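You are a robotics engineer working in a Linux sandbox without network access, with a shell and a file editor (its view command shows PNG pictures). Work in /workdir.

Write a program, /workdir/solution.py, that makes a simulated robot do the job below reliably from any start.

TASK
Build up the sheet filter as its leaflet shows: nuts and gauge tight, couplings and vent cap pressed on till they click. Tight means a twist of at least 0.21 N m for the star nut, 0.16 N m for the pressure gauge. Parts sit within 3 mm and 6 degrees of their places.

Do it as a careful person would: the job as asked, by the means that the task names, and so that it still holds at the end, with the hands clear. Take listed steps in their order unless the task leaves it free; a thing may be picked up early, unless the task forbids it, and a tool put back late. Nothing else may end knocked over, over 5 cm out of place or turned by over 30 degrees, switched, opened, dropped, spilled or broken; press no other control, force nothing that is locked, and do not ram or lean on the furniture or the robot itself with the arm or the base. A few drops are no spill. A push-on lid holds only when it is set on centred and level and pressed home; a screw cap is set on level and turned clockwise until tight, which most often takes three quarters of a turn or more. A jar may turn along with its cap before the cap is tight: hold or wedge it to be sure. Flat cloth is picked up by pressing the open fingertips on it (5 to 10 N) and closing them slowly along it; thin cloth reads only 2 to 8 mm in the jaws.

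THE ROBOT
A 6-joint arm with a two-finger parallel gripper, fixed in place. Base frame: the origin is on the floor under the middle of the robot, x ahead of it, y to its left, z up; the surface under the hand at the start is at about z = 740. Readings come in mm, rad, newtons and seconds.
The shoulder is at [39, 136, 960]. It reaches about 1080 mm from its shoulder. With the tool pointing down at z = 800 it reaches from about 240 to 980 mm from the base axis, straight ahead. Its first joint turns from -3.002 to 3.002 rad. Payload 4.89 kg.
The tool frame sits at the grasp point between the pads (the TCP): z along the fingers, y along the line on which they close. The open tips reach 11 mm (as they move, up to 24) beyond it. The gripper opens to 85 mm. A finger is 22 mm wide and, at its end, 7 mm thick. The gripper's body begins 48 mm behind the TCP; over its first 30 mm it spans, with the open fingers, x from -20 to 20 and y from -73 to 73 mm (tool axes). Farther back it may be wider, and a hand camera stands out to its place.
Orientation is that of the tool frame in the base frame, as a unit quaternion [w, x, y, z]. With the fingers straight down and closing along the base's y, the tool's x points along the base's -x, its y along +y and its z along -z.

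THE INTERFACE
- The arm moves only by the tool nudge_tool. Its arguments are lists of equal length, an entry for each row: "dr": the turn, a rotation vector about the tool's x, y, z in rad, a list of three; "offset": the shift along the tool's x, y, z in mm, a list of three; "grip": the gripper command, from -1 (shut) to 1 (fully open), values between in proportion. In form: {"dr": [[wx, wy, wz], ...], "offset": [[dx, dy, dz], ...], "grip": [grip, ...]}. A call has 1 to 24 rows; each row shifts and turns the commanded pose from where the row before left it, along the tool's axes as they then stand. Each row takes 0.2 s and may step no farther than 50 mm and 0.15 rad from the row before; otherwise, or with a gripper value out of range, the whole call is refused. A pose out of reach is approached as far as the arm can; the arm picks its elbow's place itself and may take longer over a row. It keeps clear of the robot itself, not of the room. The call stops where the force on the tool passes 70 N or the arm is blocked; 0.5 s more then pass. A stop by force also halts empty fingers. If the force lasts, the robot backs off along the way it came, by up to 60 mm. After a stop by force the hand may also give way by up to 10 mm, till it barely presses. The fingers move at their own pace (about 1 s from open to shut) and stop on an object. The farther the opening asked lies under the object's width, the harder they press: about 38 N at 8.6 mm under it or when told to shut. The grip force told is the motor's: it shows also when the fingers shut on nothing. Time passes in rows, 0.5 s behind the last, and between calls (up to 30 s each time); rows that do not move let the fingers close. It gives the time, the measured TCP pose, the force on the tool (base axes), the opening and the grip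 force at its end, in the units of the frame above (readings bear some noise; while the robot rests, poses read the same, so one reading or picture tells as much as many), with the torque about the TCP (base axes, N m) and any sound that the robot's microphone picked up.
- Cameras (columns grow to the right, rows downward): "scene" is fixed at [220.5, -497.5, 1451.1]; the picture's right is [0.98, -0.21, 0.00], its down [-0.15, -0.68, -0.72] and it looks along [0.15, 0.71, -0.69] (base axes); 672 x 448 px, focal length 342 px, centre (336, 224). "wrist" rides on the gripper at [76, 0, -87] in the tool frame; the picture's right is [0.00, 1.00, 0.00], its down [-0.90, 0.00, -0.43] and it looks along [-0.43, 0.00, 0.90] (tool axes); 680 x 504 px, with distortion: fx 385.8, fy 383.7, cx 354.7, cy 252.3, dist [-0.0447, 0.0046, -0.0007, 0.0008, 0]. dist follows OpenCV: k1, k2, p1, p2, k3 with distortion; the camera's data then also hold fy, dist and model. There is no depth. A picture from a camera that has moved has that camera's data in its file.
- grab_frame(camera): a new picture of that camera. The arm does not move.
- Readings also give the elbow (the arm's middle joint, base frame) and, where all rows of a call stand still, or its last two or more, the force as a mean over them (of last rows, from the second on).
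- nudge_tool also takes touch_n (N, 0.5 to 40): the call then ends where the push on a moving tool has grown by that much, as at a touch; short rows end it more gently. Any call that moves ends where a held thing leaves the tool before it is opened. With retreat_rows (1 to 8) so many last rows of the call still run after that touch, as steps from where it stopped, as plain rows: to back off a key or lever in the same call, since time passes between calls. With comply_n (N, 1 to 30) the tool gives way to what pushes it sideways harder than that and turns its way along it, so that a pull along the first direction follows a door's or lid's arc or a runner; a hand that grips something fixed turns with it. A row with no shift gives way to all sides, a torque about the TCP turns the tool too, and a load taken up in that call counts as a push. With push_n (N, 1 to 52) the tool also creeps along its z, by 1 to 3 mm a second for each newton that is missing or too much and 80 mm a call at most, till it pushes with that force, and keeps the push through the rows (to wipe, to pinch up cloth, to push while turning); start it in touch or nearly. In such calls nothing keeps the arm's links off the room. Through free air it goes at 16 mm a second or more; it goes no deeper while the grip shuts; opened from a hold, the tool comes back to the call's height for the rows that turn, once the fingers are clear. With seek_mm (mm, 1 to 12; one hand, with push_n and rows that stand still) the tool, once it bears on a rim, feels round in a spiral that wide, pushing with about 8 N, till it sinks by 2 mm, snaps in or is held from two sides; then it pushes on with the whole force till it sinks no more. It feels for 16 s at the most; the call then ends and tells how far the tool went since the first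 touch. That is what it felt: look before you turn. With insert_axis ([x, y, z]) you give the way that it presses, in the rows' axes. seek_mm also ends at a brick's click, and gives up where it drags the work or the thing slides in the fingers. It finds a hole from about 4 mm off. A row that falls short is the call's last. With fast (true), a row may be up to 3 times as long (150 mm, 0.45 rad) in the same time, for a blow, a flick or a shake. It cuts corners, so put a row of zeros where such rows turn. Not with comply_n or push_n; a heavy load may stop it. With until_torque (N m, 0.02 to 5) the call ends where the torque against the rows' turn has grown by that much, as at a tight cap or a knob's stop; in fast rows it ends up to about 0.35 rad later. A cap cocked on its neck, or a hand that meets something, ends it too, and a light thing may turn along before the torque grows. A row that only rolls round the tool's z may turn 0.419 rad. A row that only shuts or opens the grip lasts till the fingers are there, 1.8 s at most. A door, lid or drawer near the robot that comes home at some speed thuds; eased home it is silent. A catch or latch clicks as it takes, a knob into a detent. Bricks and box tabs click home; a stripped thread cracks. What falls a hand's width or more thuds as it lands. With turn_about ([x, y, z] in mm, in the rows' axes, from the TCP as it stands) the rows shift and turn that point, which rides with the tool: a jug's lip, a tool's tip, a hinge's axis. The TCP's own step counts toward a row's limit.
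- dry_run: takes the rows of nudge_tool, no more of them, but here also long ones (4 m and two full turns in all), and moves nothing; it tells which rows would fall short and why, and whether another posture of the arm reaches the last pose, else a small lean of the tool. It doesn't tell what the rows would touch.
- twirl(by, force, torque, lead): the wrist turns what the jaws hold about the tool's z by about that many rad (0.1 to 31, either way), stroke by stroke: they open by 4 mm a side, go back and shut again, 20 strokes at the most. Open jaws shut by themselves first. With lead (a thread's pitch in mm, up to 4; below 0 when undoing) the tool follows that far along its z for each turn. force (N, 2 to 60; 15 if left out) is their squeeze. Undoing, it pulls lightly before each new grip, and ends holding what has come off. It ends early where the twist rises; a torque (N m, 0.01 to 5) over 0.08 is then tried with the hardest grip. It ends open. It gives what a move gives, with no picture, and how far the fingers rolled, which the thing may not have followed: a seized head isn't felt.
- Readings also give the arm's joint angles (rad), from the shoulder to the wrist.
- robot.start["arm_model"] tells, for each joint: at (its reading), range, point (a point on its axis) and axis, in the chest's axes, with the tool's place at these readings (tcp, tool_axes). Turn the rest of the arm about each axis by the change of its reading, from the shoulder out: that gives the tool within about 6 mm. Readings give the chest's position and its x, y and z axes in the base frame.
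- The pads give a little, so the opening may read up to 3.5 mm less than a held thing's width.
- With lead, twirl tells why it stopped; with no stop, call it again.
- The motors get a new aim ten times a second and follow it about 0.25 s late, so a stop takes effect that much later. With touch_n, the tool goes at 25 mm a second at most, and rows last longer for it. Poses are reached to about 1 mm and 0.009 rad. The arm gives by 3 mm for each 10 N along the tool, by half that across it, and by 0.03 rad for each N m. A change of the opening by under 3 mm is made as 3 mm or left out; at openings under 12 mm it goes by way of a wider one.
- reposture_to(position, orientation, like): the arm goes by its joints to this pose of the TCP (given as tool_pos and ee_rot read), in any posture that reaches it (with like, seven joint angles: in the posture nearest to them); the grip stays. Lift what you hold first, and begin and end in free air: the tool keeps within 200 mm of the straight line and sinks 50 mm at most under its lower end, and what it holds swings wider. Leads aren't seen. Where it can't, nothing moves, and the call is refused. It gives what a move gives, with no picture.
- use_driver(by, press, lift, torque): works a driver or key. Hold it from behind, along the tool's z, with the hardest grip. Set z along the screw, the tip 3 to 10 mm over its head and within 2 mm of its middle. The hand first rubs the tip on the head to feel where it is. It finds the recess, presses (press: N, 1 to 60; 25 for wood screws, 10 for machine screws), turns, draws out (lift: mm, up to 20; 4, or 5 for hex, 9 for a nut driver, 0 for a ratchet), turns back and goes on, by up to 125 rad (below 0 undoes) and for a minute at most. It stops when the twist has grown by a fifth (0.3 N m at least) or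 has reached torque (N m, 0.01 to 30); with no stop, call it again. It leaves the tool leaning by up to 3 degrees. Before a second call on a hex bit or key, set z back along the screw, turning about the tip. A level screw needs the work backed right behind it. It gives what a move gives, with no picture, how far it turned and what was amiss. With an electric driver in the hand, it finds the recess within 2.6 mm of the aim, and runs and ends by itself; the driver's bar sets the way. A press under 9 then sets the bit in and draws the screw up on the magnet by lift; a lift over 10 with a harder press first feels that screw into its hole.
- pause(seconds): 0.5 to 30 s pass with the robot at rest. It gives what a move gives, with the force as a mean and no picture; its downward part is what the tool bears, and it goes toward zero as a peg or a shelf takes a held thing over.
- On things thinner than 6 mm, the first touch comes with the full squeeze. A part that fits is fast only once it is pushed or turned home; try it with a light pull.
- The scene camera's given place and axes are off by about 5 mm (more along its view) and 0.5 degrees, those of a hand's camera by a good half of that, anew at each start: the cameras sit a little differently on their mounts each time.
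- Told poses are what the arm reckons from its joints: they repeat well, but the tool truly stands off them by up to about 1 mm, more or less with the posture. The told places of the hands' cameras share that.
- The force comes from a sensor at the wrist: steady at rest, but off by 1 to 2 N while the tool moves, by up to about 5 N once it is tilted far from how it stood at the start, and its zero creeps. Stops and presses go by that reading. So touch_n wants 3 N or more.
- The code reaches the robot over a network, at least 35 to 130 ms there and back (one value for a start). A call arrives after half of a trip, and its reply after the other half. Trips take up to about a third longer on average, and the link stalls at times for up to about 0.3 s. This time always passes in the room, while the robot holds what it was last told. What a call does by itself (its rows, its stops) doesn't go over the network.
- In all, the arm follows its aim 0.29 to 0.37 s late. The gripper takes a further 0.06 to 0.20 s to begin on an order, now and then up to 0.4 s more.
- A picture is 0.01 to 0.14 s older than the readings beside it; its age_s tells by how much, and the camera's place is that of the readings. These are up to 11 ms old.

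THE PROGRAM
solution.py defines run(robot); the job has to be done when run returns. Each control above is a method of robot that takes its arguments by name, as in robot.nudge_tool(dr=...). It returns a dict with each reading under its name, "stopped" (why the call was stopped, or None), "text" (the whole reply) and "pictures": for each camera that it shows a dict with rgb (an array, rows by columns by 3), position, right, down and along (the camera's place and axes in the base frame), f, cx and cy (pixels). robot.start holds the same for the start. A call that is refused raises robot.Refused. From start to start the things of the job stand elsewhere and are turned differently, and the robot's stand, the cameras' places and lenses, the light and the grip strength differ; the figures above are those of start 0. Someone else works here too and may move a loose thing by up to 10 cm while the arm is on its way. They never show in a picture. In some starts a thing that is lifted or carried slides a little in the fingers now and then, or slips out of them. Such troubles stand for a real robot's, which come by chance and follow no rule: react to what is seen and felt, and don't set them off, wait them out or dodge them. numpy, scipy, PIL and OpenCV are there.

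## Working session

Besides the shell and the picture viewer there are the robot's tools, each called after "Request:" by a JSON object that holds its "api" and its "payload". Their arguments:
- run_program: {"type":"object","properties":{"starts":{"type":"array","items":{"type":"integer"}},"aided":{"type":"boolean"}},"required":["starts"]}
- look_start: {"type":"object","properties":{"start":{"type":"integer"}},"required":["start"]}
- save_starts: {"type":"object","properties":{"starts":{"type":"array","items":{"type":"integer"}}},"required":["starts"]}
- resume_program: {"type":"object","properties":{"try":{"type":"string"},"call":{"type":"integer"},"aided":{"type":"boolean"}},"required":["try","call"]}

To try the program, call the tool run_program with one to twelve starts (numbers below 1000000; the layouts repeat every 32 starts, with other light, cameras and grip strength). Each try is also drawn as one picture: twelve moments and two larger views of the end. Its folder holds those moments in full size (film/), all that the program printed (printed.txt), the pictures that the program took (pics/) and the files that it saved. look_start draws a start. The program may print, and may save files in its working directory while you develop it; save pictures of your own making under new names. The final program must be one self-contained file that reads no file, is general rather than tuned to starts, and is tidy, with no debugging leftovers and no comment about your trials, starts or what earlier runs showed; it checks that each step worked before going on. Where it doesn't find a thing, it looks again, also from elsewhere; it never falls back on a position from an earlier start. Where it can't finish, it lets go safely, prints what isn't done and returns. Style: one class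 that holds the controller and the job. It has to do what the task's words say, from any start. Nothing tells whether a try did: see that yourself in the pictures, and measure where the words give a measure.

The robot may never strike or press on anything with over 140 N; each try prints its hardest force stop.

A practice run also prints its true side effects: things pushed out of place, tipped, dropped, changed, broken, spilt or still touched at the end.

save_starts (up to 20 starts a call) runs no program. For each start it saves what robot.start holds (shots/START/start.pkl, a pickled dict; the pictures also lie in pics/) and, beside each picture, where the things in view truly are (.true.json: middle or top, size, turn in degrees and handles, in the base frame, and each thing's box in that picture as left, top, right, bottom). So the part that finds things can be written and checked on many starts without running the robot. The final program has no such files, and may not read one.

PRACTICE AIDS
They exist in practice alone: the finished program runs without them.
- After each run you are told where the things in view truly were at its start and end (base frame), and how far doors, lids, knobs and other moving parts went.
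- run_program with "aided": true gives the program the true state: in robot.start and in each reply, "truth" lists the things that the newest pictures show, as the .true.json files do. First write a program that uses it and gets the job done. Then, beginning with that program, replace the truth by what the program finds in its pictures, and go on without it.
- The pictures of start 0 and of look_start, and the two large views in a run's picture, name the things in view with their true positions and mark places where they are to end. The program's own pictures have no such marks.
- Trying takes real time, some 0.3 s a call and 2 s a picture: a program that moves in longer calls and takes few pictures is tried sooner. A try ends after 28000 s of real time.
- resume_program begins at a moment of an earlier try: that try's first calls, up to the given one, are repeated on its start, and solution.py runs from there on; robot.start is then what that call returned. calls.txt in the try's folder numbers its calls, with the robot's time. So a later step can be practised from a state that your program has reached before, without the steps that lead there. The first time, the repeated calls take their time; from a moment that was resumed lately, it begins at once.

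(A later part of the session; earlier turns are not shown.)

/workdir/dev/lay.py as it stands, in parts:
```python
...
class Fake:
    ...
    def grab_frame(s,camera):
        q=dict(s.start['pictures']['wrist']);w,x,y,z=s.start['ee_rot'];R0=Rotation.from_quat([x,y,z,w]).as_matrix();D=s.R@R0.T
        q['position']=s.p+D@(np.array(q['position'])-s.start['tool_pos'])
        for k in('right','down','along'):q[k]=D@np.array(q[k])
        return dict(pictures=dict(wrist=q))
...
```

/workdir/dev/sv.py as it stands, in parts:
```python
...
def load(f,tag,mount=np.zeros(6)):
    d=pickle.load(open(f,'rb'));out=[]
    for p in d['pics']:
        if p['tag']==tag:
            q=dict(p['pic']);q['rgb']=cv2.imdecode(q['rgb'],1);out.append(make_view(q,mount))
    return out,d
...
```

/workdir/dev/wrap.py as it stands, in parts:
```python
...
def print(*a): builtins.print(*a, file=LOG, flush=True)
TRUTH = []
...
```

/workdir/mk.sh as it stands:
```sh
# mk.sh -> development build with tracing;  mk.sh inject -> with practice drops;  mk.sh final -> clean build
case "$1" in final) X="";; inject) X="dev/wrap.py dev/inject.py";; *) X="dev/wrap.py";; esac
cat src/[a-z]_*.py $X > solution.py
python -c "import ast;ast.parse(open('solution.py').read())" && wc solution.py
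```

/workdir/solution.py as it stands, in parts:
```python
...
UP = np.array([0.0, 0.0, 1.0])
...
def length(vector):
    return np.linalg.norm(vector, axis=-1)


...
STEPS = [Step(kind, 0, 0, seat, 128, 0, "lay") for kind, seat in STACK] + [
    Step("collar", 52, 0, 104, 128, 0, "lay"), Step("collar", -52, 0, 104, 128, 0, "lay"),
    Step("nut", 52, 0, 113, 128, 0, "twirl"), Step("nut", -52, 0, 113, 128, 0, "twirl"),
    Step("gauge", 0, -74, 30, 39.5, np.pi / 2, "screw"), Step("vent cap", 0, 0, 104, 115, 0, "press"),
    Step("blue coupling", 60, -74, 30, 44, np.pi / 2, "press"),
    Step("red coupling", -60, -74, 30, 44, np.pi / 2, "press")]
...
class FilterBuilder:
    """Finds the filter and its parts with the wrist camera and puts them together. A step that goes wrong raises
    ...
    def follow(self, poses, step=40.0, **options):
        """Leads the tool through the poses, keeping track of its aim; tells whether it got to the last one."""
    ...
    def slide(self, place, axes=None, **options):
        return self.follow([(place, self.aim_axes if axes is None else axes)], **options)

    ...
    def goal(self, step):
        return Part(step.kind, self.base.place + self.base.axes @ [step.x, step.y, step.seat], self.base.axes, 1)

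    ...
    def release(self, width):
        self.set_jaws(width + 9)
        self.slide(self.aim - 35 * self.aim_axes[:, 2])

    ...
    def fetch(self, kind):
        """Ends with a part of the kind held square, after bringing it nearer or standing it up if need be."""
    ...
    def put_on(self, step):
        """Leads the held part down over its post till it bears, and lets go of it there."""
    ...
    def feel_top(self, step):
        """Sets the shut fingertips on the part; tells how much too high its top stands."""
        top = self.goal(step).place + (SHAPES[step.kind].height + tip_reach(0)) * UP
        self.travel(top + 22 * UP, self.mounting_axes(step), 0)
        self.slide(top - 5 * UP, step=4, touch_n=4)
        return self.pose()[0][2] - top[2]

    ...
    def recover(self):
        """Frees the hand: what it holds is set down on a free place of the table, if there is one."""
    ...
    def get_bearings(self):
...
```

```bash
cd /workdir; sed -n 268,446p src/d_job.py
```

```text
        """Parts up to a height that the views show and the map does not, no more of a kind than wanted lists."""
        def clear(places, margin=0, depth=7):
            return lift_needed(places[..., None, :], 0, boxes, margin) < depth

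        def accept(found):
            for part in sorted(filter(None, found), key=lambda part: -part.score):
                needed = sum(other.kind == part.kind for other in parts) < wanted.count(part.kind)
                apart = all(length(middle_of(part) - middle_of(other)) > 14 for other in parts)
                if needed and apart and part.score > self.doubt(part) and clear(middle_of(part)):
                    parts.append(part)
                    boxes.extend(part_boxes(part))

        boxes, parts = self.obstacles(without), []
        if not all(SHAPES[kind].profile for kind in wanted):
            flats = [flat for flat in find_flats(views, top) if clear(upturned(flat).place, 2.5, 0)]
            if STEPS[len(self.fitted)].kind == "cover":  # upside down, it looks like a sheet
                flats += [upturned(flat)._replace(kind="cover", score=flat.score - 0.3)
                          for flat in flats if flat.kind == "sheet" and clear(upturned(flat).place, 9, 0)]
            accept(flats)
        cued = [(kind, patches(views, *cue, self.base, top))
                for kind in dict.fromkeys(wanted) for cue in SHAPES[kind].cues]
        accept(find_turned(views, kind, place, boxes) for kind, places in cued for place in places[clear(places)][:14])
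        return parts

    def take_stock(self, views, top):
        """Maps the leaflet and every part that is still to be fitted."""
        self.leaflet, self.loose = find_leaflet(views, self.base), []
        self.loose = self.detect(views, [step.kind for step in STEPS[len(self.fitted):]], top)
        if self.zone is None:
            points = np.vstack([self.base.place, *map(points_of, self.loose)])
            local = (points - self.base.place) @ self.base.axes
            self.zone = np.array([local.min(0), local.max(0)])
            self.rails = [box(part, x, 0, 9, 84, 12) for part in self.loose for x in (-30, 30)
                          if part.kind == "sheet" and part.place[2] > TABLE + 6]

    def inspect(self, part, distance, prefer, side):
        """Looks for a part round its place on the map, and puts the map right if it is seen."""
        target = middle_of(part)
        views = self.look_at(target, distance, prefer, side)
        known = [middle_of(other) for other in self.loose + self.fitted
                 if other is not part and other.kind == part.kind]
        found = [seen for seen in (self.detect(views, [part.kind] * 4, 144, part) if views else ())
                 if all(length(middle_of(seen) - other) > 8 for other in known)]
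        if not found:
            return None
        seen = max(found, key=lambda other: other.score - length(middle_of(other) - target) / 2000)
        seen = seen._replace(score=part.score)
        if seen.kind == "vent cap" and abs(seen.axes[2, 2]) < 0.3 and seen.axes[:, 2] @ part.axes[:, 2] < -0.8:
            seen = upturned(seen)  # on its side, its two ends look alike
        self.forget(part)
        self.loose.append(seen)
        return seen

    def look_closely(self, part):
        grasps, normal = self.grasps(part), part.axes[:, 2]
        leaning = not SHAPES[part.kind].profile and -0.3 < normal[2] < 0.9
        return self.inspect(part, 120, grasps[0].axes if grasps else self.aim_axes, normal if leaning else UP)

    def locate(self, kind):
        """A part of the kind as seen from close by. Where it is not, the search widens to the whole table."""
        for whole_table in (False, True):
            if whole_table:
                views = self.survey()
                for side in self.slants():
                    views += self.look_at(self.base.place + 40 * UP, 250, self.aim_axes, side)
                self.take_stock(views, 144)
            parts = [part for part in self.loose if part.kind == kind]
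            if not parts:
                continue
            part = max(parts, key=lambda part: part.score + (length(part.place - self.base.place) < 130))
            seen = self.look_closely(part)
            if seen and length(seen.place - part.place) < 50:
                return seen
            for side in (UP, *self.slants()):
                part = seen or part
                seen = seen or self.inspect(part, 250, self.aim_axes, side)
                if seen:
                    part, seen = seen, self.look_closely(seen)
                    if seen or not SHAPES[kind].profile:
                        return seen or part
        self.misses = []
        raise RuntimeError(f"no {kind} is to be seen")

    # ------------------------------------------------------------ choosing how to take a part

    def whims(self, count):
        """Costs that grow with each setback, so that a way that failed is not chosen again and again."""
        return self.setbacks * self.chance.random(count)

    def grasps(self, part, without=None):
        """The ways in which the hand can take a part as it lies, the best first."""
        boxes, found = self.obstacles(without or part), []
        for k, hold in enumerate(holds_of(part)):
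            found += self.grasps_at(part, boxes, k == 0, *hold)
        return [grasp for _, grasp in sorted(found, key=lambda entry: entry[0])]

    def grasps_at(self, part, boxes, usual, middle, width, roll, bite, sides):
        """The free grasps at one of a part's holds, each with its cost."""
        shape = SHAPES[part.kind]
        spins = range(0, 360, 30 if shape.ripple else 10) if shape.profile else (0, 180)
        shifts = (0, 4, -4, 8, -8) if shape.profile else (0, 20, -20, 40, -40, 55, -55)
        spin, pitch, shift = np.array(list(product(spins, range(-180, 180, 5), shifts))).T
        axes = part.axes @ turn([roll, 0, 0]) @ hand_axes(np.radians(spin), np.radians(pitch))
        across = heading(bearing(axes[..., 1]) + np.pi / 2) if shape.profile else part.axes[:, 0]
        place = part.place + part.axes @ middle + axes[..., 2] * (bite - tip_reach(width)) + shift[:, None] * across
        on_lobes = (spin % 60 > 0) & (shape.ripple > 0)
        usable = (axes[:, 2, 2] < -0.55) & (abs(axes[:, 2, 1]) < (0.27 if shape.profile else 0.87))
        usable &= within_reach(place, axes) & within_reach(place + 35 * UP, axes)
        if part.axes[2, 2] > 0.9 and length((part.place - PIVOT)[:2]) < 850 and shape.profile:
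            usable &= (pitch % 20 == 0) & (spin % 30 == 0) | (pitch == 0)
        place, axes, pitch, shift, on_lobes = (values[usable] for values in (place, axes, pitch, shift, on_lobes))
        square = (pitch == 0) & (shift == 0) & ~on_lobes & (usual and part.axes[2, 2] > 0.7)
        found, shallowest = [], 2.2 if shape.profile else max(2.2 + 3 * length(part.axes[2, :2]), 0.35 * shape.height)
        for gap in (13, 6) if len(place) else ():
            lift = np.max([lift_needed(*robot_balls(place, axes, width + more, (), self.reserve), boxes, 0.8)
                           for more in (gap, 0)], 0)
            places = place + np.maximum(lift, 0)[:, None] * UP
            depth = grip_depth(sides, width, (places - part.place) @ part.axes, part.axes.T @ axes)
            balls = robot_balls(places + 8 * UP, axes, width + gap)
            crowding = sum(np.clip(lift_needed(*balls, blocks, margin), 0, 10) / 10
                           for blocks, margin in ((boxes, 4), (boxes, 8), (self.fence(), 8)))
            posture = posture_of(places, axes)
            cost = (3 * ~square + crowding + 0.6 * (gap < 10) + 0.5 * on_lobes - 0.2 * np.minimum(depth, 7)
                    + 0.005 * abs(shift) + 2 * (1 + axes[:, 2, 2]) + 6 * abs(axes[:, 2, 1]) * ~square
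                    + 0.1 * abs(posture.roll) + ramp(np.hypot(posture.distance, posture.height), 790, STRETCH)
                    + 5 * (width == shape.spout) + 0.5 * self.whims(len(place)))
            for k in np.flatnonzero((depth > shallowest) & (lift < shape.grip + bite + 2.5)):
                grasp = Grasp(places[k], axes[k], width + gap, width, depth[k], np.radians(pitch[k]), square[k])
                found.append((cost[k], grasp))
        return found

    def rests(self, held, grasp, tilt, without=None):
        """Tool poses that set a held part on a free place of the table, with its axis at that tilt, the best first."""
        shape, boxes = SHAPES[held.kind], self.obstacles(without)
        if abs(grasp.pitch - tilt) > np.radians(56):
            return []
        grid = np.array(list(product(*(np.arange(low + 30, high - 30, 35) for low, high in self.zone.T[:2]), [0])))
        spots = self.base.place + grid @ self.base.axes.T
        room = np.min([gap_to(spots, block) for block in boxes], 0) - (15 if shape.profile else 95 if tilt else 65)
        distance = length((spots - PIVOT)[:, :2])
        cost = (length(spots - grasp.place) + 0.5 * length(spots - self.base.place) - 4 * np.minimum(room, 60)
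                + 3 * np.maximum(distance - (700 if tilt else 800), 0) + 60 * self.whims(len(spots)))
        order = [k for k in np.argsort(cost) if room[k] > 12 and 380 < distance[k] < 890][:40]
        k, yaw = np.array(list(product(order, range(0, 360, 15))), int).reshape(-1, 2).T
        axes = hand_axes(np.radians(yaw), grasp.pitch - tilt)
        foot = (points_of(held) @ hand_axes(0.0, grasp.pitch - tilt)[2]).min()
        places = spots[k] - axes @ middle_of(held) * [1, 1, 0] - foot * UP
        lift = lift_needed(*robot_balls(places, axes, shape.width + 10), boxes, 0.8)
        crowded = lift_needed(*robot_balls(places + 14 * UP, axes, shape.width + 10), boxes, 10) > 0
        roll = posture_of(places, axes).roll - posture_of(grasp.place, grasp.axes).roll
        cost = cost[k] + 40 * abs(roll) + 200 * crowded
        usable = lift < (4 if tilt or shape.height < 15 else 0.5)
        usable &= within_reach(places, axes) & within_reach(places + 60 * UP, axes)
        return [(places[j], axes[j]) for j in np.argsort(cost) if usable[j]]

    def plan(self, part, moves, without):
        """A grasp, and where to set the part down, such that after so many moves it can be taken square."""
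        tried = {}
        for grasp in self.grasps(part, without):
            if grasp.square:
                return grasp, None
            held = in_hand(part, grasp.place, grasp.axes)
            for tilt in tilts_for(held, moves):
                tried[grasp.pitch] = tried.get(grasp.pitch, 0) + 1
                for place, axes in self.rests(held, grasp, tilt, without)[:30:10] if tried[grasp.pitch] <= 12 else ():
                    laid = Part(part.kind, place + axes @ held.place, axes @ held.axes, 0)
                    if self.plan(laid if tilt and SHAPES[part.kind].profile else levelled(laid), moves - 1, without):
                        return grasp, (place, axes)
        return None

    # ------------------------------------------------------------ handling a part

    def take(self, part, grasp):
        shape, along = SHAPES[part.kind], grasp.axes[:, 2]
        self.travel(grasp.place - 30 * along, grasp.axes, grasp.opening)
        self.slide(grasp.place - 20 * along, step=5)
        if not self.slide(grasp.place, step=5, touch_n=6):
            missing = length(self.aim - grasp.place)
            self.slide(self.aim - (1.5 if missing < 3.5 else 30) * along)
```

```bash
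cd /workdir; sed -n 1,140p src/a_shapes.py; cat dev/wrap.py; ls runs | tail -30
```

```text
"""Builds up the sheet filter as its leaflet shows. Lengths are in mm, angles in rad."""
from collections import namedtuple
from contextlib import suppress
from itertools import combinations, product

import cv2
import numpy as np
from scipy.spatial.transform import Rotation

UP = np.array([0.0, 0.0, 1.0])
TABLE = 740.0


# ---------------------------------------------------------------- geometry

def turn(rotvec):
    return Rotation.from_rotvec(rotvec).as_matrix()


def rotvec(axes):
    return Rotation.from_matrix(axes).as_rotvec()


def heading(angle):
    return np.stack([np.cos(angle), np.sin(angle), np.zeros_like(angle)], -1)


def bearing(vector):
    return np.arctan2(vector[..., 1], vector[..., 0])


def length(vector):
    return np.linalg.norm(vector, axis=-1)


def ramp(value, low, high):
    return np.clip((value - low) / (high - low), 0, 1)


def ring(x, y, z, radius, count=32, hole=False, ripple=0.0):
    """Points of a circle, or with ripple of a six-lobed star, each with the normal that leads off the face."""
    angle = (np.arange(count) + 0.5) * 2 * np.pi / count
    out = heading(angle - np.arctan2(6 * ripple * np.sin(6 * angle), radius))
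    points = [x, y, z] + (radius - ripple * np.cos(6 * angle))[:, None] * heading(angle)
    return np.hstack([points, -out if hole else out])


def oblong(x, y, z, long, wide, gap=2.5):
    """Points of a rectangle, each with the normal that leads off the face."""
    rows = []
    for out, reach, side in zip(heading(np.arange(4) * np.pi / 2), [long, wide] * 2, [wide, long] * 2):
        for along in np.linspace(2 - side / 2, side / 2 - 2, round(side / gap)):
            rows.append([*([x, y, z] + out * reach / 2 + np.cross(UP, out) * along), *out])
    return np.array(rows)


# ---------------------------------------------------------------- the parts

# A part's frame has its origin in the middle of its foot and z up, as the part sits in the filter.
# width, grip: how wide and at what height the jaws take it; bite: how far the tips go past that height;
# squeeze: how far under the width the jaws are sent; cues: (tint, radius) of the patches that give it away;
# profile: (radius, top) of each cylinder from the foot up; face: (outer radius, inner radius, height) of the edges
# seen from above; bores: (radius, height) of openings; rests: tilts in degrees in which it can lie; ripple: the
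# height of its lobes; spout: the width of a thin end by which it can also be taken.
Shape = namedtuple("Shape", "height width grip bite squeeze cues profile face bores rests ripple spout",
                   defaults=[(), (), (), (), (), 0, 0])
COUPLING = Shape(44, 21, 11, 6, 9, (), [(10.4, 21), (3.3, 44)], (4.3, 3, 43.5), [(5, 0)], (0, 90), spout=11)
SHAPES = {
    "sheet": Shape(4, 52, 2, 3.5, 3),
    "blue plate": Shape(12, 52, 6, 3.5, 9),
    "red plate": Shape(12, 52, 6, 3.5, 9),
    "cover": Shape(14, 52, 7, 3.5, 9),
    "collar": Shape(9, 19.3, 4.5, 3.5, 9, [("yellow", 9), ("dark", 4.5)], [(9.65, 9)], (9.55, 4.4, 9),
                    [(4.4, 0), (4.4, 9)], (0, 90)),
    "nut": Shape(20, 28.7, 14, 7, 9, [("black", 15), ("dark", 12)], [(9, 8), (14.8, 20)], (14, 3.8, 20),
                 [(4, 0), (4, 20)], (0, 53, 90, 180), 1.2),
    "gauge": Shape(30, 35.4, 22, 5, 9, [("white", 15)], [(10.4, 14), (17.7, 30)], (16.3, 1.45, 30),
                   [(4, 0)], (0, 64, 90, 180)),
    "vent cap": Shape(18, 16, 9, 3.5, 6, [("yellow", 9)], [(8, 18)], (7.1, 0, 16), [(4, 0)], (0, 90, 180)),
    "blue coupling": COUPLING._replace(cues=[("blue", 11)]),
    "red coupling": COUPLING._replace(cues=[("red", 11)]),
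}
FLAT_LENGTH, HOLE_SPACING = 130.0, 104.0
FLAT_RIM = oblong(0, 0, 0, FLAT_LENGTH, 52)
FLAT_FACE = np.vstack([FLAT_RIM, ring(52, 0, 0, 4.9, hole=True), ring(-52, 0, 0, 4.9, hole=True)])

# The filter's frame has its origin on the table between the rods, x from the red port's side to the blue one's,
# and y away from the manifold.
BASE_EDGES = np.vstack([oblong(0, -28, 7.2, 198, 147.3, 6), oblong(0, -74, 29.2, 147, 25, 6),
                        oblong(0, 0, 37.2, 128.8, 51, 6), ring(60, -74, 31, 12.5, 20), ring(-60, -74, 31, 12.5, 20)])
BASE_MARKS = np.vstack([ring(52, 0, 128, 3.3), ring(-52, 0, 128, 3.3), ring(60, -74, 44, 4.1, 20),
                        ring(-60, -74, 44, 4.1, 20), ring(0, -74, 39.4, 3, 12)])
BASE_BLOCKS = [(0, -28, 199, 149, 7.5), (0, 0, 129, 51, 38), (0, -74, 147, 25, 31), (0, -74, 8, 8, 40)] + [
    (side * x, *rest) for side in (1, -1) for x, *rest in (
        (52, 0, 8, 8, 128), (60, -74, 10, 10, 44), (42, -44, 7, 38, 20), (88, 34, 12, 12, 11), (88, -90, 12, 12, 11))]
# The leaflet's frame has its origin in the middle of its front edge, from which it leans back along y.
LEAFLET_BLOCKS = [(0, (y + 168) / 2, 426, 168 - y, min(1.75 * y + 16, 266)) for y in range(-2, 150, 6)] + [
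    (0, 150, 426, 96, 130)]
Part = namedtuple("Part", "kind place axes score")


def rims(shape):
    """The circles of a turned part, the top face's last."""
    rows, low = [], 0
    for radius, top in shape.profile:
        ripple = shape.ripple * (top == shape.height)
        rows += [ring(0, 0, z, radius, round(3.3 * radius), ripple=ripple) for z in (low, top)]
        low = top
    return rows


def top_face(shape, holes=True):
    """The edges that show from above."""
    if not shape.profile:
        return (FLAT_FACE if holes else FLAT_RIM) + [0, 0, shape.height, 0, 0, 0]
    outer, inner, z = shape.face
    edge = ring(0, 0, z, outer, 48, ripple=shape.ripple)
    return np.vstack([edge, ring(0, 0, z, inner, 20, hole=True)]) if holes and inner > 0 else edge


def hull(shape):
    """Points that span the part."""
    if shape.profile:
        return np.vstack(rims(shape))[::4, :3]
    return np.array(list(product(np.linspace(-65, 65, 17), np.linspace(-26, 26, 5), (0, shape.height))))


def points_of(part):
    """Points that span the part where it is."""
    return part.place + hull(SHAPES[part.kind]) @ part.axes.T


def middle_of(part):
    """The point of a part's axis at which the jaws take it."""
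    return part.place + SHAPES[part.kind].grip * part.axes[:, 2]


def in_hand(part, place, axes):
    """The part in the frame of a tool with that pose."""
    return part._replace(place=(part.place - place) @ axes, axes=axes.T @ part.axes)


# ======== development wrapper
import time, pickle, traceback, builtins
LOG = open('log.txt', 'w')
def print(*a): builtins.print(*a, file=LOG, flush=True)
TRUTH = []
class Abort(Exception): pass
CLOCK_LIMIT, SETBACK_LIMIT = 2800, 13
np.set_printoptions(precision=1, suppress=True, linewidth=200)
class Spy:
    def __init__(s, robot):
        s.r, s.start, s.Refused, s.n, s.last, s.pics = robot, robot.start, robot.Refused, 0, robot.start, 0
    def __getattr__(s, name):
        def call(**k):
            s.n += 1
            o = getattr(s.r, name)(**k)
            if name == 'grab_frame':
                s.pics += 1
                TRUTH.append(o.get('truth'))
                return o
            s.last = o
            opts = {a: b for a, b in k.items() if a not in ('dr', 'offset', 'grip')}
            if opts or o['stopped'] or 'heard' in o['text']:
                extra = [l for l in o['text'].split('\n') if 'heard' in l or 'seek' in l or 'felt' in l or 'twist' in l or 'rolled' in l]
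                print(f"      #{s.n} {name} {opts} p={np.array(o['tool_pos'])} F={np.array(o['contact_force'])} w={o['gripper_width']} gf={o['gripper_force']} {(o['stopped'] or '')[:70]} {' '.join(extra)[:260]}")
            return o
        return call
def brief(x):
    if isinstance(x, Part): return f"<{x.kind} {x.place} z{(x.axes[:,2]*100).round().astype(int)} yaw{np.degrees(bearing(x.axes[:,0])):.0f} s{x.score:.2f}>"
    if isinstance(x, Grasp): return f"<G {x.place} z{(x.axes[:,2]*100).round().astype(int)} o{x.opening:.0f} d{x.depth:.1f} p{np.degrees(x.pitch):.0f} sq{int(x.square)}>"
    if isinstance(x, Step): return x.kind
    if isinstance(x, View): return 'V'
    if isinstance(x, (list, tuple)): return '[' + ' '.join(map(brief, x[:4])) + ('..%d' % len(x) if len(x) > 4 else '') + ']'
    if isinstance(x, np.ndarray): return str(x) if x.size < 4 else 'M'
    if isinstance(x, float): return '%.2f' % x
    return str(x)
def traced(name, after=None, args=True):
    f = getattr(FilterBuilder, name)
    def g(self, *a, **k):
        if self.state['clock'] > CLOCK_LIMIT or self.setbacks > SETBACK_LIMIT: raise Abort(f'limit t={self.state["clock"]} fitted={len(self.fitted)}')
        t = time.process_time(); n0 = self.robot.n; p0 = self.robot.pics
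        try:
            r = f(self, *a, **k)
        except Exception as e:
            print(f"  {name}({' '.join(map(brief, a)) if args else ''}) #{n0}-{self.robot.n} RAISED {e}" + (f" w={self.state['gripper_width']} gf={self.state['gripper_force']} F={self.state['contact_force']}" if name == 'take' else ''))
            raise
        print(f"  {name}({' '.join(map(brief, a)) if args else ''}) #{n0}-{self.robot.n} pic{p0}-{self.robot.pics} t={self.state['clock']:.0f} cpu={time.process_time()-t:.1f} -> {brief(r) if r is not None else ''} {after(self) if after else ''}")
        return r
    setattr(FilterBuilder, name, g)
TRACED = dict(find_filter=lambda s: brief(s.base), calibrate=lambda s: brief(s.base) + ' mount ' + str(s.mount * [1, 1, 1, 1e3, 1e3, 1e3]),
              take_stock=lambda s: brief(s.leaflet) + '\n    ' + '\n    '.join(map(brief, s.loose)), inspect=None, take=lambda s: 'w=%.1f' % s.state['gripper_width'],
              set_down=None, shove=None, measure_hold=lambda s: brief(s.held), put_on=None, feel_top=None, screw_gauge=None, make_fast=None,
              is_laid=None, recover=None, do_step=None)
for _n, _a in TRACED.items():
    if hasattr(FilterBuilder, _n): traced(_n, _a, _n not in ('calibrate', 'take_stock'))
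_travel = FilterBuilder.travel
def travel(self, place, axes, opening=None):
    p0 = self.aim
    try: _travel(self, place, axes, opening)
    except RuntimeError as e:
        if 'slipped' not in str(e):
            print('   TRAVEL from', p0, 'to', place, np.array(posture_of(place, axes)) * [100, 1, 1, 100, 100, 100], 'now', np.array(posture_of(*self.pose())) * [100, 1, 1, 100, 100, 100], self.state['text'].replace('\n', ' | ')[:700])
        raise
FilterBuilder.travel = travel
def run(robot):
    b = FilterBuilder(Spy(robot))
    try:
        b.build()
    except Exception as e:
        print(traceback.format_exc()); builtins.print('EXC', repr(e)[:100])
    builtins.print('fitted', len(b.fitted))
    pickle.dump(dict(base=tuple(b.base) if b.base else None, mount=b.mount, truth=TRUTH, leaflet=tuple(b.leaflet) if b.leaflet else None), open('cal.pkl', 'wb'))
    print('END clock', b.state['clock'], 'calls', b.robot.n, 'pics', b.robot.pics, 'cpu', round(time.process_time()))
034_start64
034_start66
034_start69
034_start70
034_start71
034_start72
034_start75
034_start86
034_start90
035_start29
036_start29
037_start61
037_start65
037_start67
037_start68
037_start73
037_start74
037_start76
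037_start77
037_start93
038_start29
039_start103
039_start125
039_start78
039_start79
039_start81
039_start82
039_start84
039_start89
039_start94
```

```bash
cd /workdir; ls runs/039_start81; cat runs/039_start81/printed.txt | head -30; wc -l runs/039_start81/calls.txt; grep -n "push_n" runs/039_start81/calls.txt | tail -20 | cut -c1-260; head -5 runs/039_start81/calls.txt | cut -c1-300
```

```text
calls.txt
film
film.png
pics
printed.txt
solution.py
blue plate: the fingers met something on their way to the blue plate
red coupling: the red coupling is not home
red coupling: no red coupling is to be seen
red coupling: no red coupling is to be seen
red coupling: no red coupling is to be seen
red coupling: no red coupling is to be seen
red coupling: no red coupling is to be seen
red coupling: no red coupling is to be seen
red coupling: no red coupling is to be seen
red coupling: no red coupling is to be seen
red coupling: no red coupling is to be seen
red coupling: no red coupling is to be seen
red coupling: no red coupling is to be seen
red coupling: no red coupling is to be seen
red coupling: no red coupling is to be seen
Stopped: the red coupling could not be fitted. Not fitted: red coupling
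1300 runs/039_start81/calls.txt
1 1.0 s nudge_tool
2 3.8 s nudge_tool
3 3.8 s grab_frame
4 7.0 s nudge_tool
5 7.0 s grab_frame
```

```bash
cd /workdir; cat dev/rs.py; grep -h -A8 "feel_top(.*coupling" runs/037_start6[15]/log.txt | cut -c1-220 | head -60
```

```text
# python -m dev.rs RUN START NFIT NSTEPS x,y : builds solution.py to go on after a drop in that run
from dev.pl import *
run,s,nfit,n=sys.argv[1],*map(int,sys.argv[2:5]);c=pickle.load(open(f'runs/{run}/cal.pkl','rb'))
V,B,_=runviews(run,0,int(re.search(r'calibrate\(\) #\S+ pic(\d+)-',open(f'runs/{run}/log.txt').read())[1]))
b=FilterBuilder(R);b.base=B;b.take_stock(V,40)
taken=[np.array(m[2].split(),float) for m in re.finditer(r'  take\(<([a-z ]+) \[([^\]]*)\].*?#\d+-(\d+)',open(f'runs/{run}/log.txt').read()) if int(m[3])<=int(sys.argv[6])]
loose=[p for p in b.loose if all(length(p.place-t)>25 for t in taken)]
loose.append(Part(STEPS[nfit].kind,B.place+B.axes@[*map(float,sys.argv[5].split(',')),0],B.axes,np.inf));print([p.kind for p in loose])
state=pickle.dumps(dict(base=tuple(B),leaflet=tuple(b.leaflet),mount=c['mount'],zone=b.zone,rails=b.rails,loose=[tuple(p) for p in loose]))
os.system('sh mk.sh')
open('solution.py','a').write(f'''
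def build(self):
    d = pickle.loads({state!r})
    self.base, self.leaflet, self.mount, self.zone, self.rails = Part(*d['base']), Part(*d['leaflet']), d['mount'], d['zone'], d['rails']
    self.loose, self.fitted = [Part(*p) for p in d['loose']], [self.goal(s) for s in STEPS[:{nfit}]]
    self.opening = self.state['gripper_width']; self.recover()
    for step in STEPS[{nfit}:{nfit+n}]: self.do_step(step)
FilterBuilder.build = build
CLOCK_LIMIT = 1e9; SETBACK_LIMIT = 7
''')
  feel_top(blue coupling) #508-511 pic77-77 t=1387 cpu=0.1 -> 4.91 
      #512 nudge_tool {'push_n': 28} p=[ 630.4 -546.1  841.9] F=[-1.1  0.8 27.2] w=0.0 gf=53.5  
      #513 nudge_tool {'push_n': 40} p=[ 629.4 -544.8  838.2] F=[-3.6  7.1 39.4] w=0.0 gf=54.0  heard: snap
  make_fast(blue coupling) #506-514 pic77-77 t=1392 cpu=0.1 ->  
  do_step(blue coupling) #475-514 pic72-77 t=1392 cpu=7.0 ->  
  inspect(<red coupling [ 235.4 -644.   750.3] z[-77 -64   0] yaw-50 s0.48> 120 M [0. 0. 1.]) #514-518 pic77-79 t=1402 cpu=1.4 -> <red coupling [ 236.6 -643.2  750.3] z[-77 -64   0] yaw-50 s0.48> 
      #521 nudge_tool {'touch_n': 6} p=[ 215.7 -661.2  766.9] F=[-2.2 -1.9 -1.9] w=34.3 gf=0.0  
  take(<red coupling [ 236.6 -643.2  750.3] z[-77 -64   0] yaw-50 s0.48> <G [ 215.8 -660.7  766.9] z[ 49  41 -77] o34 d6.5 p-50 sq0>) #518-522 pic79-79 t=1416 cpu=0.1 ->  w=21.3
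      #525 nudge_tool {'touch_n': 3.5} p=[ 265.6 -687.6  766.9] F=[ 1.7 -0.1  0.2] w=21.3 gf=61.1 stopped in row 8: the force on the tool changed by as much as was aske 
--
  feel_top(red coupling) #545-548 pic82-82 t=1476 cpu=0.1 -> 6.81 
      #549 nudge_tool {'push_n': 28} p=[ 544.4 -630.4  842.3] F=[ 0.   2.  26.2] w=0.0 gf=54.5  
      #550 nudge_tool {'push_n': 40} p=[ 544.4 -630.2  837.8] F=[-2.4  5.2 40.5] w=0.0 gf=54.0  heard: snap
  make_fast(red coupling) #543-551 pic82-82 t=1481 cpu=0.1 ->  
  do_step(red coupling) #514-551 pic77-82 t=1481 cpu=12.1 ->  
The filter is built up.
END clock 1484.4 calls 553 pics 82 cpu 173
--
  feel_top(blue coupling) #511-514 pic81-81 t=1410 cpu=0.1 -> 6.61 
      #515 nudge_tool {'push_n': 28} p=[624.8 398.2 842.8] F=[-0.3 -0.1 26.3] w=0.0 gf=47.3  
      #516 nudge_tool {'push_n': 40} p=[625.7 398.3 839.9] F=[-1.9 -1.2 34.9] w=0.0 gf=47.0  heard: snap
  make_fast(blue coupling) #509-517 pic81-81 t=1415 cpu=0.1 ->  
  do_step(blue coupling) #482-517 pic76-81 t=1415 cpu=6.8 ->  
  inspect(<red coupling [591.6 644.4 750.3] z[ 50 -87   0] yaw30 s0.49> 120 M [0. 0. 1.]) #517-521 pic81-83 t=1424 cpu=1.3 -> <red coupling [592.2 642.9 750.3] z[ 50 -87   0] yaw30 s0.49> 
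      #524 nudge_tool {'touch_n': 6} p=[595.  638.5 768.4] F=[ 0.9 -0.4  1. ] w=33.8 gf=0.1  
  take(<red coupling [592.2 642.9 750.3] z[ 50 -87   0] yaw30 s0.49> <G [595.3 637.6 768.5] z[ 13 -22 -97] o34 d6.9 p105 sq0>) #521-525 pic83-83 t=1447 cpu=0.1 ->  w=20.9
      #527 nudge_tool {'touch_n': 3.5} p=[472.3 544.2 768.2] F=[1.1 0.  1.5] w=20.9 gf=55.0 stopped in row 8: the force on the tool changed by as much as was aske 
--
  feel_top(red coupling) #561-564 pic88-88 t=1528 cpu=0.1 -> 5.11 
      #565 nudge_tool {'push_n': 28} p=[540.  482.8 839.3] F=[-2.4 -1.3 21.4] w=0.0 gf=46.5  heard: snap
  make_fast(red coupling) #559-566 pic88-88 t=1531 cpu=0.1 ->  
  do_step(red coupling) #517-566 pic81-88 t=1531 cpu=24.8 ->  
The filter is built up.
END clock 1535.1 calls 568 pics 88 cpu 204
```

```bash
cd /workdir; python - <<'E'
import re,glob
for f in sorted(glob.glob('runs/0[23]*/log.txt')):
    L=open(f).read().split('\n')
    for i,l in enumerate(L):
        m=re.match(r'  feel_top\((\w+ coupling)\).*-> ([-\d.]+)',l)
        if m:
            s=[]
            for k in L[i+1:i+6]:
                n=re.search(r"push_n': (\d+)\} p=\[\s*([-\d.]+)\s+([-\d.]+)\s+([-\d.]+)\s*\] F=\[\s*([-\d.]+)\s+([-\d.]+)\s+([-\d.]+)\s*\]",k)
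                if not n: break
                s.append(f"{n[1]}:z{n[4]} F{n[7]}"+('*' if 'snap' in k else ''))
            if len(s)>2 or float(m[2])>6.5: print(f[5:17],m[1][:4],m[2],' | '.join(s))
E
```

```text
028_start6/l blue 7.21 28:z842.6 F27.9 | 40:z838. F39.4*
029_start7/l blue 4.51 28:z842.6 F29. | 40:z842.3 F38.6 | 52:z842.2 F52. | 52:z842.2 F51.9
030_start9/l red  6.91 28:z842.5 F26.2 | 40:z838.1 F40.3*
033_start46/ blue 7.71 28:z843.2 F27.8 | 40:z842.8 F38.2 | 52:z839.2 F51.3*
033_start59/ red  6.81 28:z843. F27.7 | 40:z838.5 F40.5*
033_start63/ blue 6.91 28:z842.2 F26.8 | 40:z837.8 F41.*
037_start61/ red  6.81 28:z842.3 F26.2 | 40:z837.8 F40.5*
037_start65/ blue 6.61 28:z842.8 F26.3 | 40:z839.9 F34.9*
037_start67/ blue 6.81 28:z842.2 F25.9 | 40:z837.7 F40.3*
037_start67/ red  7.01 28:z841.8 F26.1 | 40:z838. F40.2*
037_start73/ blue 7.71 28:z843.1 F26.4 | 40:z841.4 F39.9 | 52:z837.6 F51.1*
037_start73/ red  5.11 28:z843.1 F27.3 | 40:z842.7 F39. | 52:z838.8 F49.4*
037_start74/ red  8.41 28:z843.6 F28. | 40:z838.9 F39.9*
```

```bash
cd /workdir; grep -n -B22 -A12 "feel_top(.*coupling).*-> 4.5" runs/029_start7/log.txt | cut -c1-250 | head -90; ls runs/039_start81/pics | awk -F_ '{print $1}' | sort -un | tr '\n' ' ' | cut -c1-900
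```

```text
406-  take(<blue coupling [ 560.5 -331.5  740. ] z[  0   0 100] yaw30 sinf> <G [ 560.5 -331.5  769.8] z[   0    0 -100] o34 d11.0 p0 sq1>) #934-938 pic258-258 t=2013 cpu=0.1 ->  w=20.8
407-DROP blue coupling at [-42. -69. 108.]
408-  put_on(blue coupling) #938-940 RAISED the blue coupling slipped out of the fingers
409-blue coupling: the blue coupling slipped out of the fingers
410-  recover() #940-942 pic258-258 t=2021 cpu=0.0 ->  
411-  inspect(<blue coupling [776.7 -70.7 740. ] z[  0   0 100] yaw14 sinf> 120 M) #942-946 pic258-260 t=2026 cpu=1.2 ->  
412-  inspect(<blue coupling [776.7 -70.7 740. ] z[  0   0 100] yaw14 sinf> 250 M) #946-950 pic260-262 t=2034 cpu=1.2 ->  
413-  inspect(<blue coupling [776.7 -70.7 740. ] z[  0   0 100] yaw14 sinf> 250 M) #950-954 pic262-264 t=2041 cpu=1.2 ->  
414-  inspect(<blue coupling [776.7 -70.7 740. ] z[  0   0 100] yaw14 sinf> 250 M) #954-959 pic264-266 t=2052 cpu=1.4 -> <blue coupling [ 742.8 -182.8  750.3] z[-50 -87   0] yaw-30 sinf> 
415-  inspect(<blue coupling [ 742.8 -182.8  750.3] z[-50 -87   0] yaw-30 sinf> 120 M) #959-964 pic266-268 t=2062 cpu=1.2 -> <blue coupling [ 742.4 -183.6  750.3] z[-50 -87   0] yaw-30 sinf> 
416-      #968 nudge_tool {'touch_n': 6} p=[ 727.5 -209.1  767.2] F=[ 0.9 -1.4  0.8] w=33.6 gf=0.0  
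417-  take(<blue coupling [ 742.4 -183.6  750.3] z[-50 -87   0] yaw-30 sinf> <G [ 727.5 -209.4  767.4] z[ 29  50 -82] o34 d5.8 p55 sq0>) #964-969 pic268-268 t=2079 cpu=0.1 ->  w=20.8
418-      #971 nudge_tool {'touch_n': 3.5} p=[ 779.  -177.5  769.1] F=[-1.3  1.   5.1] w=20.8 gf=55.6 stopped in row 8: the force on the tool changed by as much as was aske 
419-  set_down([ 778.6 -178.   769.8] M) #969-974 pic268-268 t=2088 cpu=0.1 ->  
420-  inspect(<blue coupling [ 770.4 -192.2  740.5] z[  1   0 100] yaw-90 sinf> 120 M) #974-980 pic268-270 t=2101 cpu=1.3 -> <blue coupling [ 770.9 -192.2  740. ] z[  0   0 100] yaw30 sinf> 
421-      #983 nudge_tool {'touch_n': 6} p=[ 771.3 -191.6  769.9] F=[-0.4  0.   1.9] w=33.6 gf=0.0  
422-  take(<blue coupling [ 770.9 -192.2  740. ] z[  0   0 100] yaw30 sinf> <G [ 770.9 -192.2  769.8] z[   0    0 -100] o34 d11.0 p0 sq1>) #980-984 pic270-270 t=2113 cpu=0.1 ->  w=20.8
423-  measure_hold() #985-986 pic270-271 t=2117 cpu=0.1 ->  <blue coupling [ 0.   0.2 29.8] z[   0    0 -100] yaw-5 sinf>
424-      #988 nudge_tool {'touch_n': 6} p=[780.3  10.5 806.5] F=[ 0.4 -1.  -2.1] w=20.8 gf=54.3 stopped in row 6: the force on the tool changed by as much as was aske 
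425-      #989 nudge_tool {'push_n': 9, 'seek_mm': 4} p=[781.5  10.7 805.2] F=[-0.5  0.1  2.3] w=20.8 gf=53.6 stopped in row 3: it sank and bears again, or is held from two sides;  
426-  put_on(blue coupling) #984-989 pic270-271 t=2130 cpu=0.3 ->  
427-      #994 nudge_tool {'touch_n': 4} p=[780.5  11.3 843.4] F=[-0.7  0.   1.8] w=0.0 gf=55.0 stopped in row 7: the force on the tool changed by as much as was aske 
428:  feel_top(blue coupling) #991-994 pic271-271 t=2138 cpu=0.1 -> 4.51 
429-      #995 nudge_tool {'push_n': 28} p=[781.6  11.2 842.6] F=[-2.7  0.4 29. ] w=0.0 gf=60.8  
430-      #996 nudge_tool {'push_n': 40} p=[782.   10.9 842.3] F=[-2.9  1.4 38.6] w=0.0 gf=60.8  
431-      #997 nudge_tool {'push_n': 52} p=[782.6  11.  842.2] F=[-4.9  0.7 52. ] w=0.0 gf=60.5  
432-      #998 nudge_tool {'push_n': 52} p=[782.5  11.1 842.2] F=[-5.2  0.7 51.9] w=0.0 gf=61.1  
433-  make_fast(blue coupling) #989-999 RAISED the blue coupling is not home
434-blue coupling: the blue coupling is not home
435-  recover() #999-1001 pic271-271 t=2149 cpu=0.0 ->  
436-  inspect(<blue coupling [781.5  10.6 775.4] z[  0   1 100] yaw-175 sinf> 120 M) #1001-1006 pic271-273 t=2156 cpu=1.2 ->  
437-  inspect(<blue coupling [781.5  10.6 775.4] z[  0   1 100] yaw-175 sinf> 250 M) #1006-1010 pic273-275 t=2163 cpu=1.2 ->  
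438-  inspect(<blue coupling [781.5  10.6 775.4] z[  0   1 100] yaw-175 sinf> 250 M) #1010-1015 pic275-277 t=2174 cpu=1.2 ->  
439-  inspect(<blue coupling [781.5  10.6 775.4] z[  0   1 100] yaw-175 sinf> 250 M) #1015-1019 pic277-279 t=2180 cpu=1.2 ->  
440-  take_stock() #1051-1051 pic295-295 t=2235 cpu=7.0 ->  <leaflet [523.7 -43.2 740. ] z[  0   0 100] yaw90 s0.69>
000 003 006 008 012 015 017 020 022 025 027 030 032 035 037 040 042 045 047 050 052 055 057 060 064 067 069 072 074 077 079 087 095 098 110 112 114 117 121 123 131 139 141 148 156 158 165 174 176 184 191 193 200 207 209 217 223 225 233 239 242 248 256 258 271 273 279 287 289 302 304 310 328 330 336 353 355 361 500 502 508 520 523 535 537 549 551 558 570 572 584 586 592 610 612 614 616 618 620 622 624 626 628 630 632 634 637 639 641 643 645 647 649 651 653 655 657 659 661 663 665 667 669 671 673 675 677 679 681 683 689 691 693 695 697 699 701 703 705 707 709 711 713 715 717 719 721 723 725 727 729 731 733 735 737 739 742 746 748 750 752 754 756 758 760 762 764 766 768 770 772 774 776 778 780 782 784 786 788 790 792 794 797 799 801 803 807 809 811 813 815 817 819 821 823 825 827 829 831 833 835 837 839 841 843 845 847 849 851 854 856 860 862 864 866 868 870 872 874 876 878 880 882 884 886 
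```

```bash
cd /workdir; sed -n 586,612p runs/039_start81/calls.txt; ls runs/039_start81/pics | grep -E "^(586|592|610)"; cat runs/039_start81/pics/592_wrist.json | head -40
```

```text
586 1534.9 s nudge_tool
587 1535.0 s grab_frame
588 1537.3 s nudge_tool
589 1537.3 s grab_frame
590 1540.8 s nudge_tool
591 1540.8 s grab_frame
592 1544.3 s nudge_tool
593 1544.4 s grab_frame
594 1547.9 s nudge_tool
595 1547.9 s grab_frame
596 1550.4 s nudge_tool
597 1550.5 s grab_frame
598 1553.9 s nudge_tool
599 1554.0 s grab_frame
600 1557.5 s nudge_tool
601 1557.5 s grab_frame
602 1561.0 s nudge_tool
603 1561.1 s grab_frame
604 1563.0 s nudge_tool
605 1563.0 s grab_frame
606 1566.3 s nudge_tool
607 1566.3 s grab_frame
608 1569.6 s nudge_tool
609 1569.7 s grab_frame
610 1573.0 s nudge_tool
611 1573.0 s grab_frame
612 1576.6 s nudge_tool
586_wrist.json
586_wrist.png
592_wrist.json
592_wrist.png
610_wrist.json
610_wrist.png
{"position": [484.0, 357.5, 916.9], "right": [-0.7078, 0.7064, 0.0032], "down": [0.6387, 0.6381, 0.4299], "along": [0.3017, 0.3062, -0.9029], "f": 385.8, "cx": 354.7, "cy": 252.3, "fy": 383.7, "dist": [-0.0447, 0.0046, -0.0007, 0.0008, 0], "model": "radial", "age_s": 0.031}
```

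```bash
cd /workdir; sed -n 500,586p runs/039_start81/calls.txt | awk '{printf "%s:%s:%s  ", $1,$2,substr($4,1,5)}' | fold -w 200; echo; awk '$4=="grab_frame"{n++; printf "%d=%s ", n, $1}' runs/039_start81/calls.txt | cut -c1-900
```

```text
500:1373.1:nudge  501:1374.7:nudge  502:1377.1:nudge  503:1380.5:nudge  504:1380.6:grab_  505:1382.0:nudge  506:1383.5:nudge  507:1390.7:nudge  508:1391.8:nudge  509:1392.8:nudge  510:1393.8:nudge  51
1:1395.5:nudge  512:1397.5:nudge  513:1399.4:nudge  514:1400.6:nudge  515:1404.5:nudge  516:1404.5:grab_  517:1406.8:nudge  518:1406.8:grab_  519:1413.5:nudge  520:1414.7:nudge  521:1416.2:nudge  522:
1418.1:nudge  523:1422.1:nudge  524:1424.1:nudge  525:1425.1:nudge  526:1426.4:nudge  527:1427.4:nudge  528:1428.7:nudge  529:1431.8:nudge  530:1431.8:grab_  531:1433.9:nudge  532:1434.0:grab_  533:14
38.7:nudge  534:1439.8:nudge  535:1441.4:nudge  536:1443.8:nudge  537:1446.4:nudge  538:1446.4:grab_  539:1447.9:nudge  540:1449.5:nudge  541:1455.8:nudge  542:1456.9:nudge  543:1457.9:nudge  544:1458
.8:nudge  545:1460.6:nudge  546:1462.4:nudge  547:1464.4:nudge  548:1466.5:nudge  549:1468.4:nudge  550:1470.4:nudge  551:1471.5:nudge  552:1472.8:nudge  553:1473.8:nudge  554:1478.0:nudge  555:1478.0
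:grab_  556:1480.1:nudge  557:1480.1:grab_  558:1483.2:nudge  559:1483.3:grab_  560:1485.5:nudge  561:1485.6:grab_  562:1488.7:nudge  563:1488.8:grab_  564:1491.2:nudge  565:1491.3:grab_  566:1498.3:n
udge  567:1498.4:grab_  568:1500.8:nudge  569:1500.9:grab_  570:1505.7:nudge  571:1505.8:grab_  572:1508.0:nudge  573:1508.2:grab_  574:1512.9:nudge  575:1513.0:grab_  576:1515.4:nudge  577:1515.5:gra
b_  578:1521.5:nudge  579:1521.5:grab_  580:1525.2:nudge  581:1525.2:grab_  582:1527.7:nudge  583:1527.7:grab_  584:1531.3:nudge  585:1531.3:grab_  586:1534.9:nudge  
1=3 2=5 3=7 4=10 5=12 6=14 7=16 8=18 9=20 10=22 11=24 12=26 13=28 14=30 15=32 16=34 17=36 18=38 19=40 20=42 21=44 22=46 23=48 24=51 25=53 26=55 27=57 28=59 29=61 30=63 31=69 32=76 33=78 34=88 35=90 36=92 37=94 38=97 39=99 40=106 41=113 42=115 43=121 44=128 45=130 46=136 47=144 48=146 49=153 50=159 51=161 52=167 53=173 54=175 55=182 56=188 57=190 58=197 59=203 60=205 61=211 62=218 63=220 64=232 65=234 66=240 67=247 68=249 69=261 70=263 71=269 72=283 73=285 74=291 75=305 76=307 77=313 78=448 79=450 80=456 81=468 82=470 83=482 84=484 85=496 86=498 87=504 88=516 89=518 90=530 91=532 92=538 93=555 94=557 95=559 96=561 97=563 98=565 99=567 100=569 101=571 102=573 103=575 104=577 105=579 106=581 107=583 108=585 109=587 110=589 111=591 112=593 113=595 114=597 115=599 116=601 117=603 118=605 119=607 120=609 121=611 122=613 123=615 124=617 125=619 126=621 127=623 128=625 129=627 130=632 131=634 13
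```

```bash
cd /workdir; f=$(ls shots/*/pics/*scene.true.json | head -1); python - "$f" <<'E'
import json,sys
d=json.load(open(sys.argv[1]))
d=d if isinstance(d,list) else d.get('things',d)
for t in d:
    if 'coupl' in json.dumps(t): print(t)
E
cat dev/inject.py | head -30
```

```text
{'name': 'hose coupling', 'centre': [371.0, 353.0, 750.0], 'size': [21.0, 21.0, 44.0], 'yaw': -63.0, 'tilt': 90, 'foot_top_z': [740.0, 761.0], 'box': [316, 191, 328, 202]}
{'name': 'hose coupling', 'centre': [293.0, 389.0, 750.0], 'size': [21.0, 21.0, 44.0], 'yaw': -71.0, 'tilt': 90, 'foot_top_z': [740.0, 761.0], 'box': [292, 188, 302, 199]}


# ======== practice only: lets parts fall near the filter to exercise the recovery
CLOCK_LIMIT, SETBACK_LIMIT = 2300, 99
TRIES = 7
RNG = None
STEPS = [s._replace(finish='lay', seat=120) if s.kind == 'nut' else s._replace(finish='lay', seat=33.5) if s.kind == 'gauge' else s for s in STEPS]
_put_on, _follow, _do_step = FilterBuilder.put_on, FilterBuilder.follow, FilterBuilder.do_step
def put_on(self, step):
    global RNG
    RNG = RNG or np.random.default_rng(int(abs(self.mount[0]) * 1e6))
    self.armed = self.drops == 0
    try: _put_on(self, step)
    finally: self.armed = False
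def follow(self, poses, step=40.0, **options):
    if getattr(self, 'armed', False) and self.held and len(poses) > 2:
        self.armed = False; self.drops += 1
        local = (np.array([p for p, _ in poses]) - self.base.place) @ self.base.axes
        near = np.flatnonzero(length(np.maximum(abs(local[:, :2] - [0, -28]) - [100, 75], 0)) < (50 if not SHAPES[self.held.kind].profile else 25))
        k = int(RNG.choice(near))
        _follow(self, poses[:max(k - 1, 1)], step)
        kind, width = self.held.kind, SHAPES[self.held.kind].width
        self.opening = width + 4
        print(f'DROP {kind} at {local[k].round()}')
        try: _follow(self, poses[max(k - 1, 1):k + 2] or poses[-1:], step)
        finally: self.opening = width
        self.set_jaws(width + 4)
    return _follow(self, poses, step, **options)
def do_step(self, step):
    self.drops = 0; t = self.state['clock']
```

```bash
cd /workdir; cat > dev/probe1.py <<'E'

def tell(self, step, tag):
    tr = self.robot.grab_frame(camera='scene').get('truth') or []
    g = self.goal(step).place
    for t in tr:
        if 'coupling' in t['name'] and length(np.array(t['centre'][:2]) - g[:2]) < 20:
            print('   TRUTH', tag, np.array(t['centre']) - g, 'tilt', t.get('tilt'), t.get('foot_top_z'))
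def build(self):
    self.get_bearings()
    for k, step in enumerate(STEPS[14:]):
        for attempt in range(4):
            try:
                if attempt: self.recover()
                self.fetch(step.kind); self.put_on(step); break
            except RuntimeError as e: print('trouble', e)
        tell(self, step, 'held')
        if MODE[k] == 'hold':
            for force in (16, 22, 28, 34, 40, 46, 52, 52):
                self.follow([(self.aim, self.aim_axes)] * 6, push_n=force)
                if self.clicked: break
            tell(self, step, 'pressed in hold')
            self.slide(self.aim + UP * 0.3)
            self.release(21)
            tell(self, step, 'released')
            self.feel_top(step); tell(self, step, 'felt')
        else:
            self.release(21)
            tell(self, step, 'released')
            self.feel_top(step); tell(self, step, 'felt')
            for force in (16, 22, 28, 34, 40, 46, 52, 52):
                self.follow([(self.aim, self.aim_axes)] * 6, push_n=force)
                tell(self, step, force)
                if self.clicked: break
            if not self.clicked:
                for _ in range(6):
                    self.slide(self.aim - 0.5 * UP, step=1, touch_n=40)
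                    tell(self, step, 'deeper')
                    if self.clicked or self.state['contact_force'][2] > 62: break
        self.slide(self.aim + 45 * UP)
        tell(self, step, 'end')
        self.loose = [part for part in self.loose if part.kind != step.kind or part.score < np.inf]
        self.fitted.append(self.goal(step))
FilterBuilder.build = build
E
sh mk.sh; cat dev/probe1.py >> solution.py; echo "MODE=['hold','tips']" >> solution.py
```

```text
 1495 10428 82010 solution.py
```

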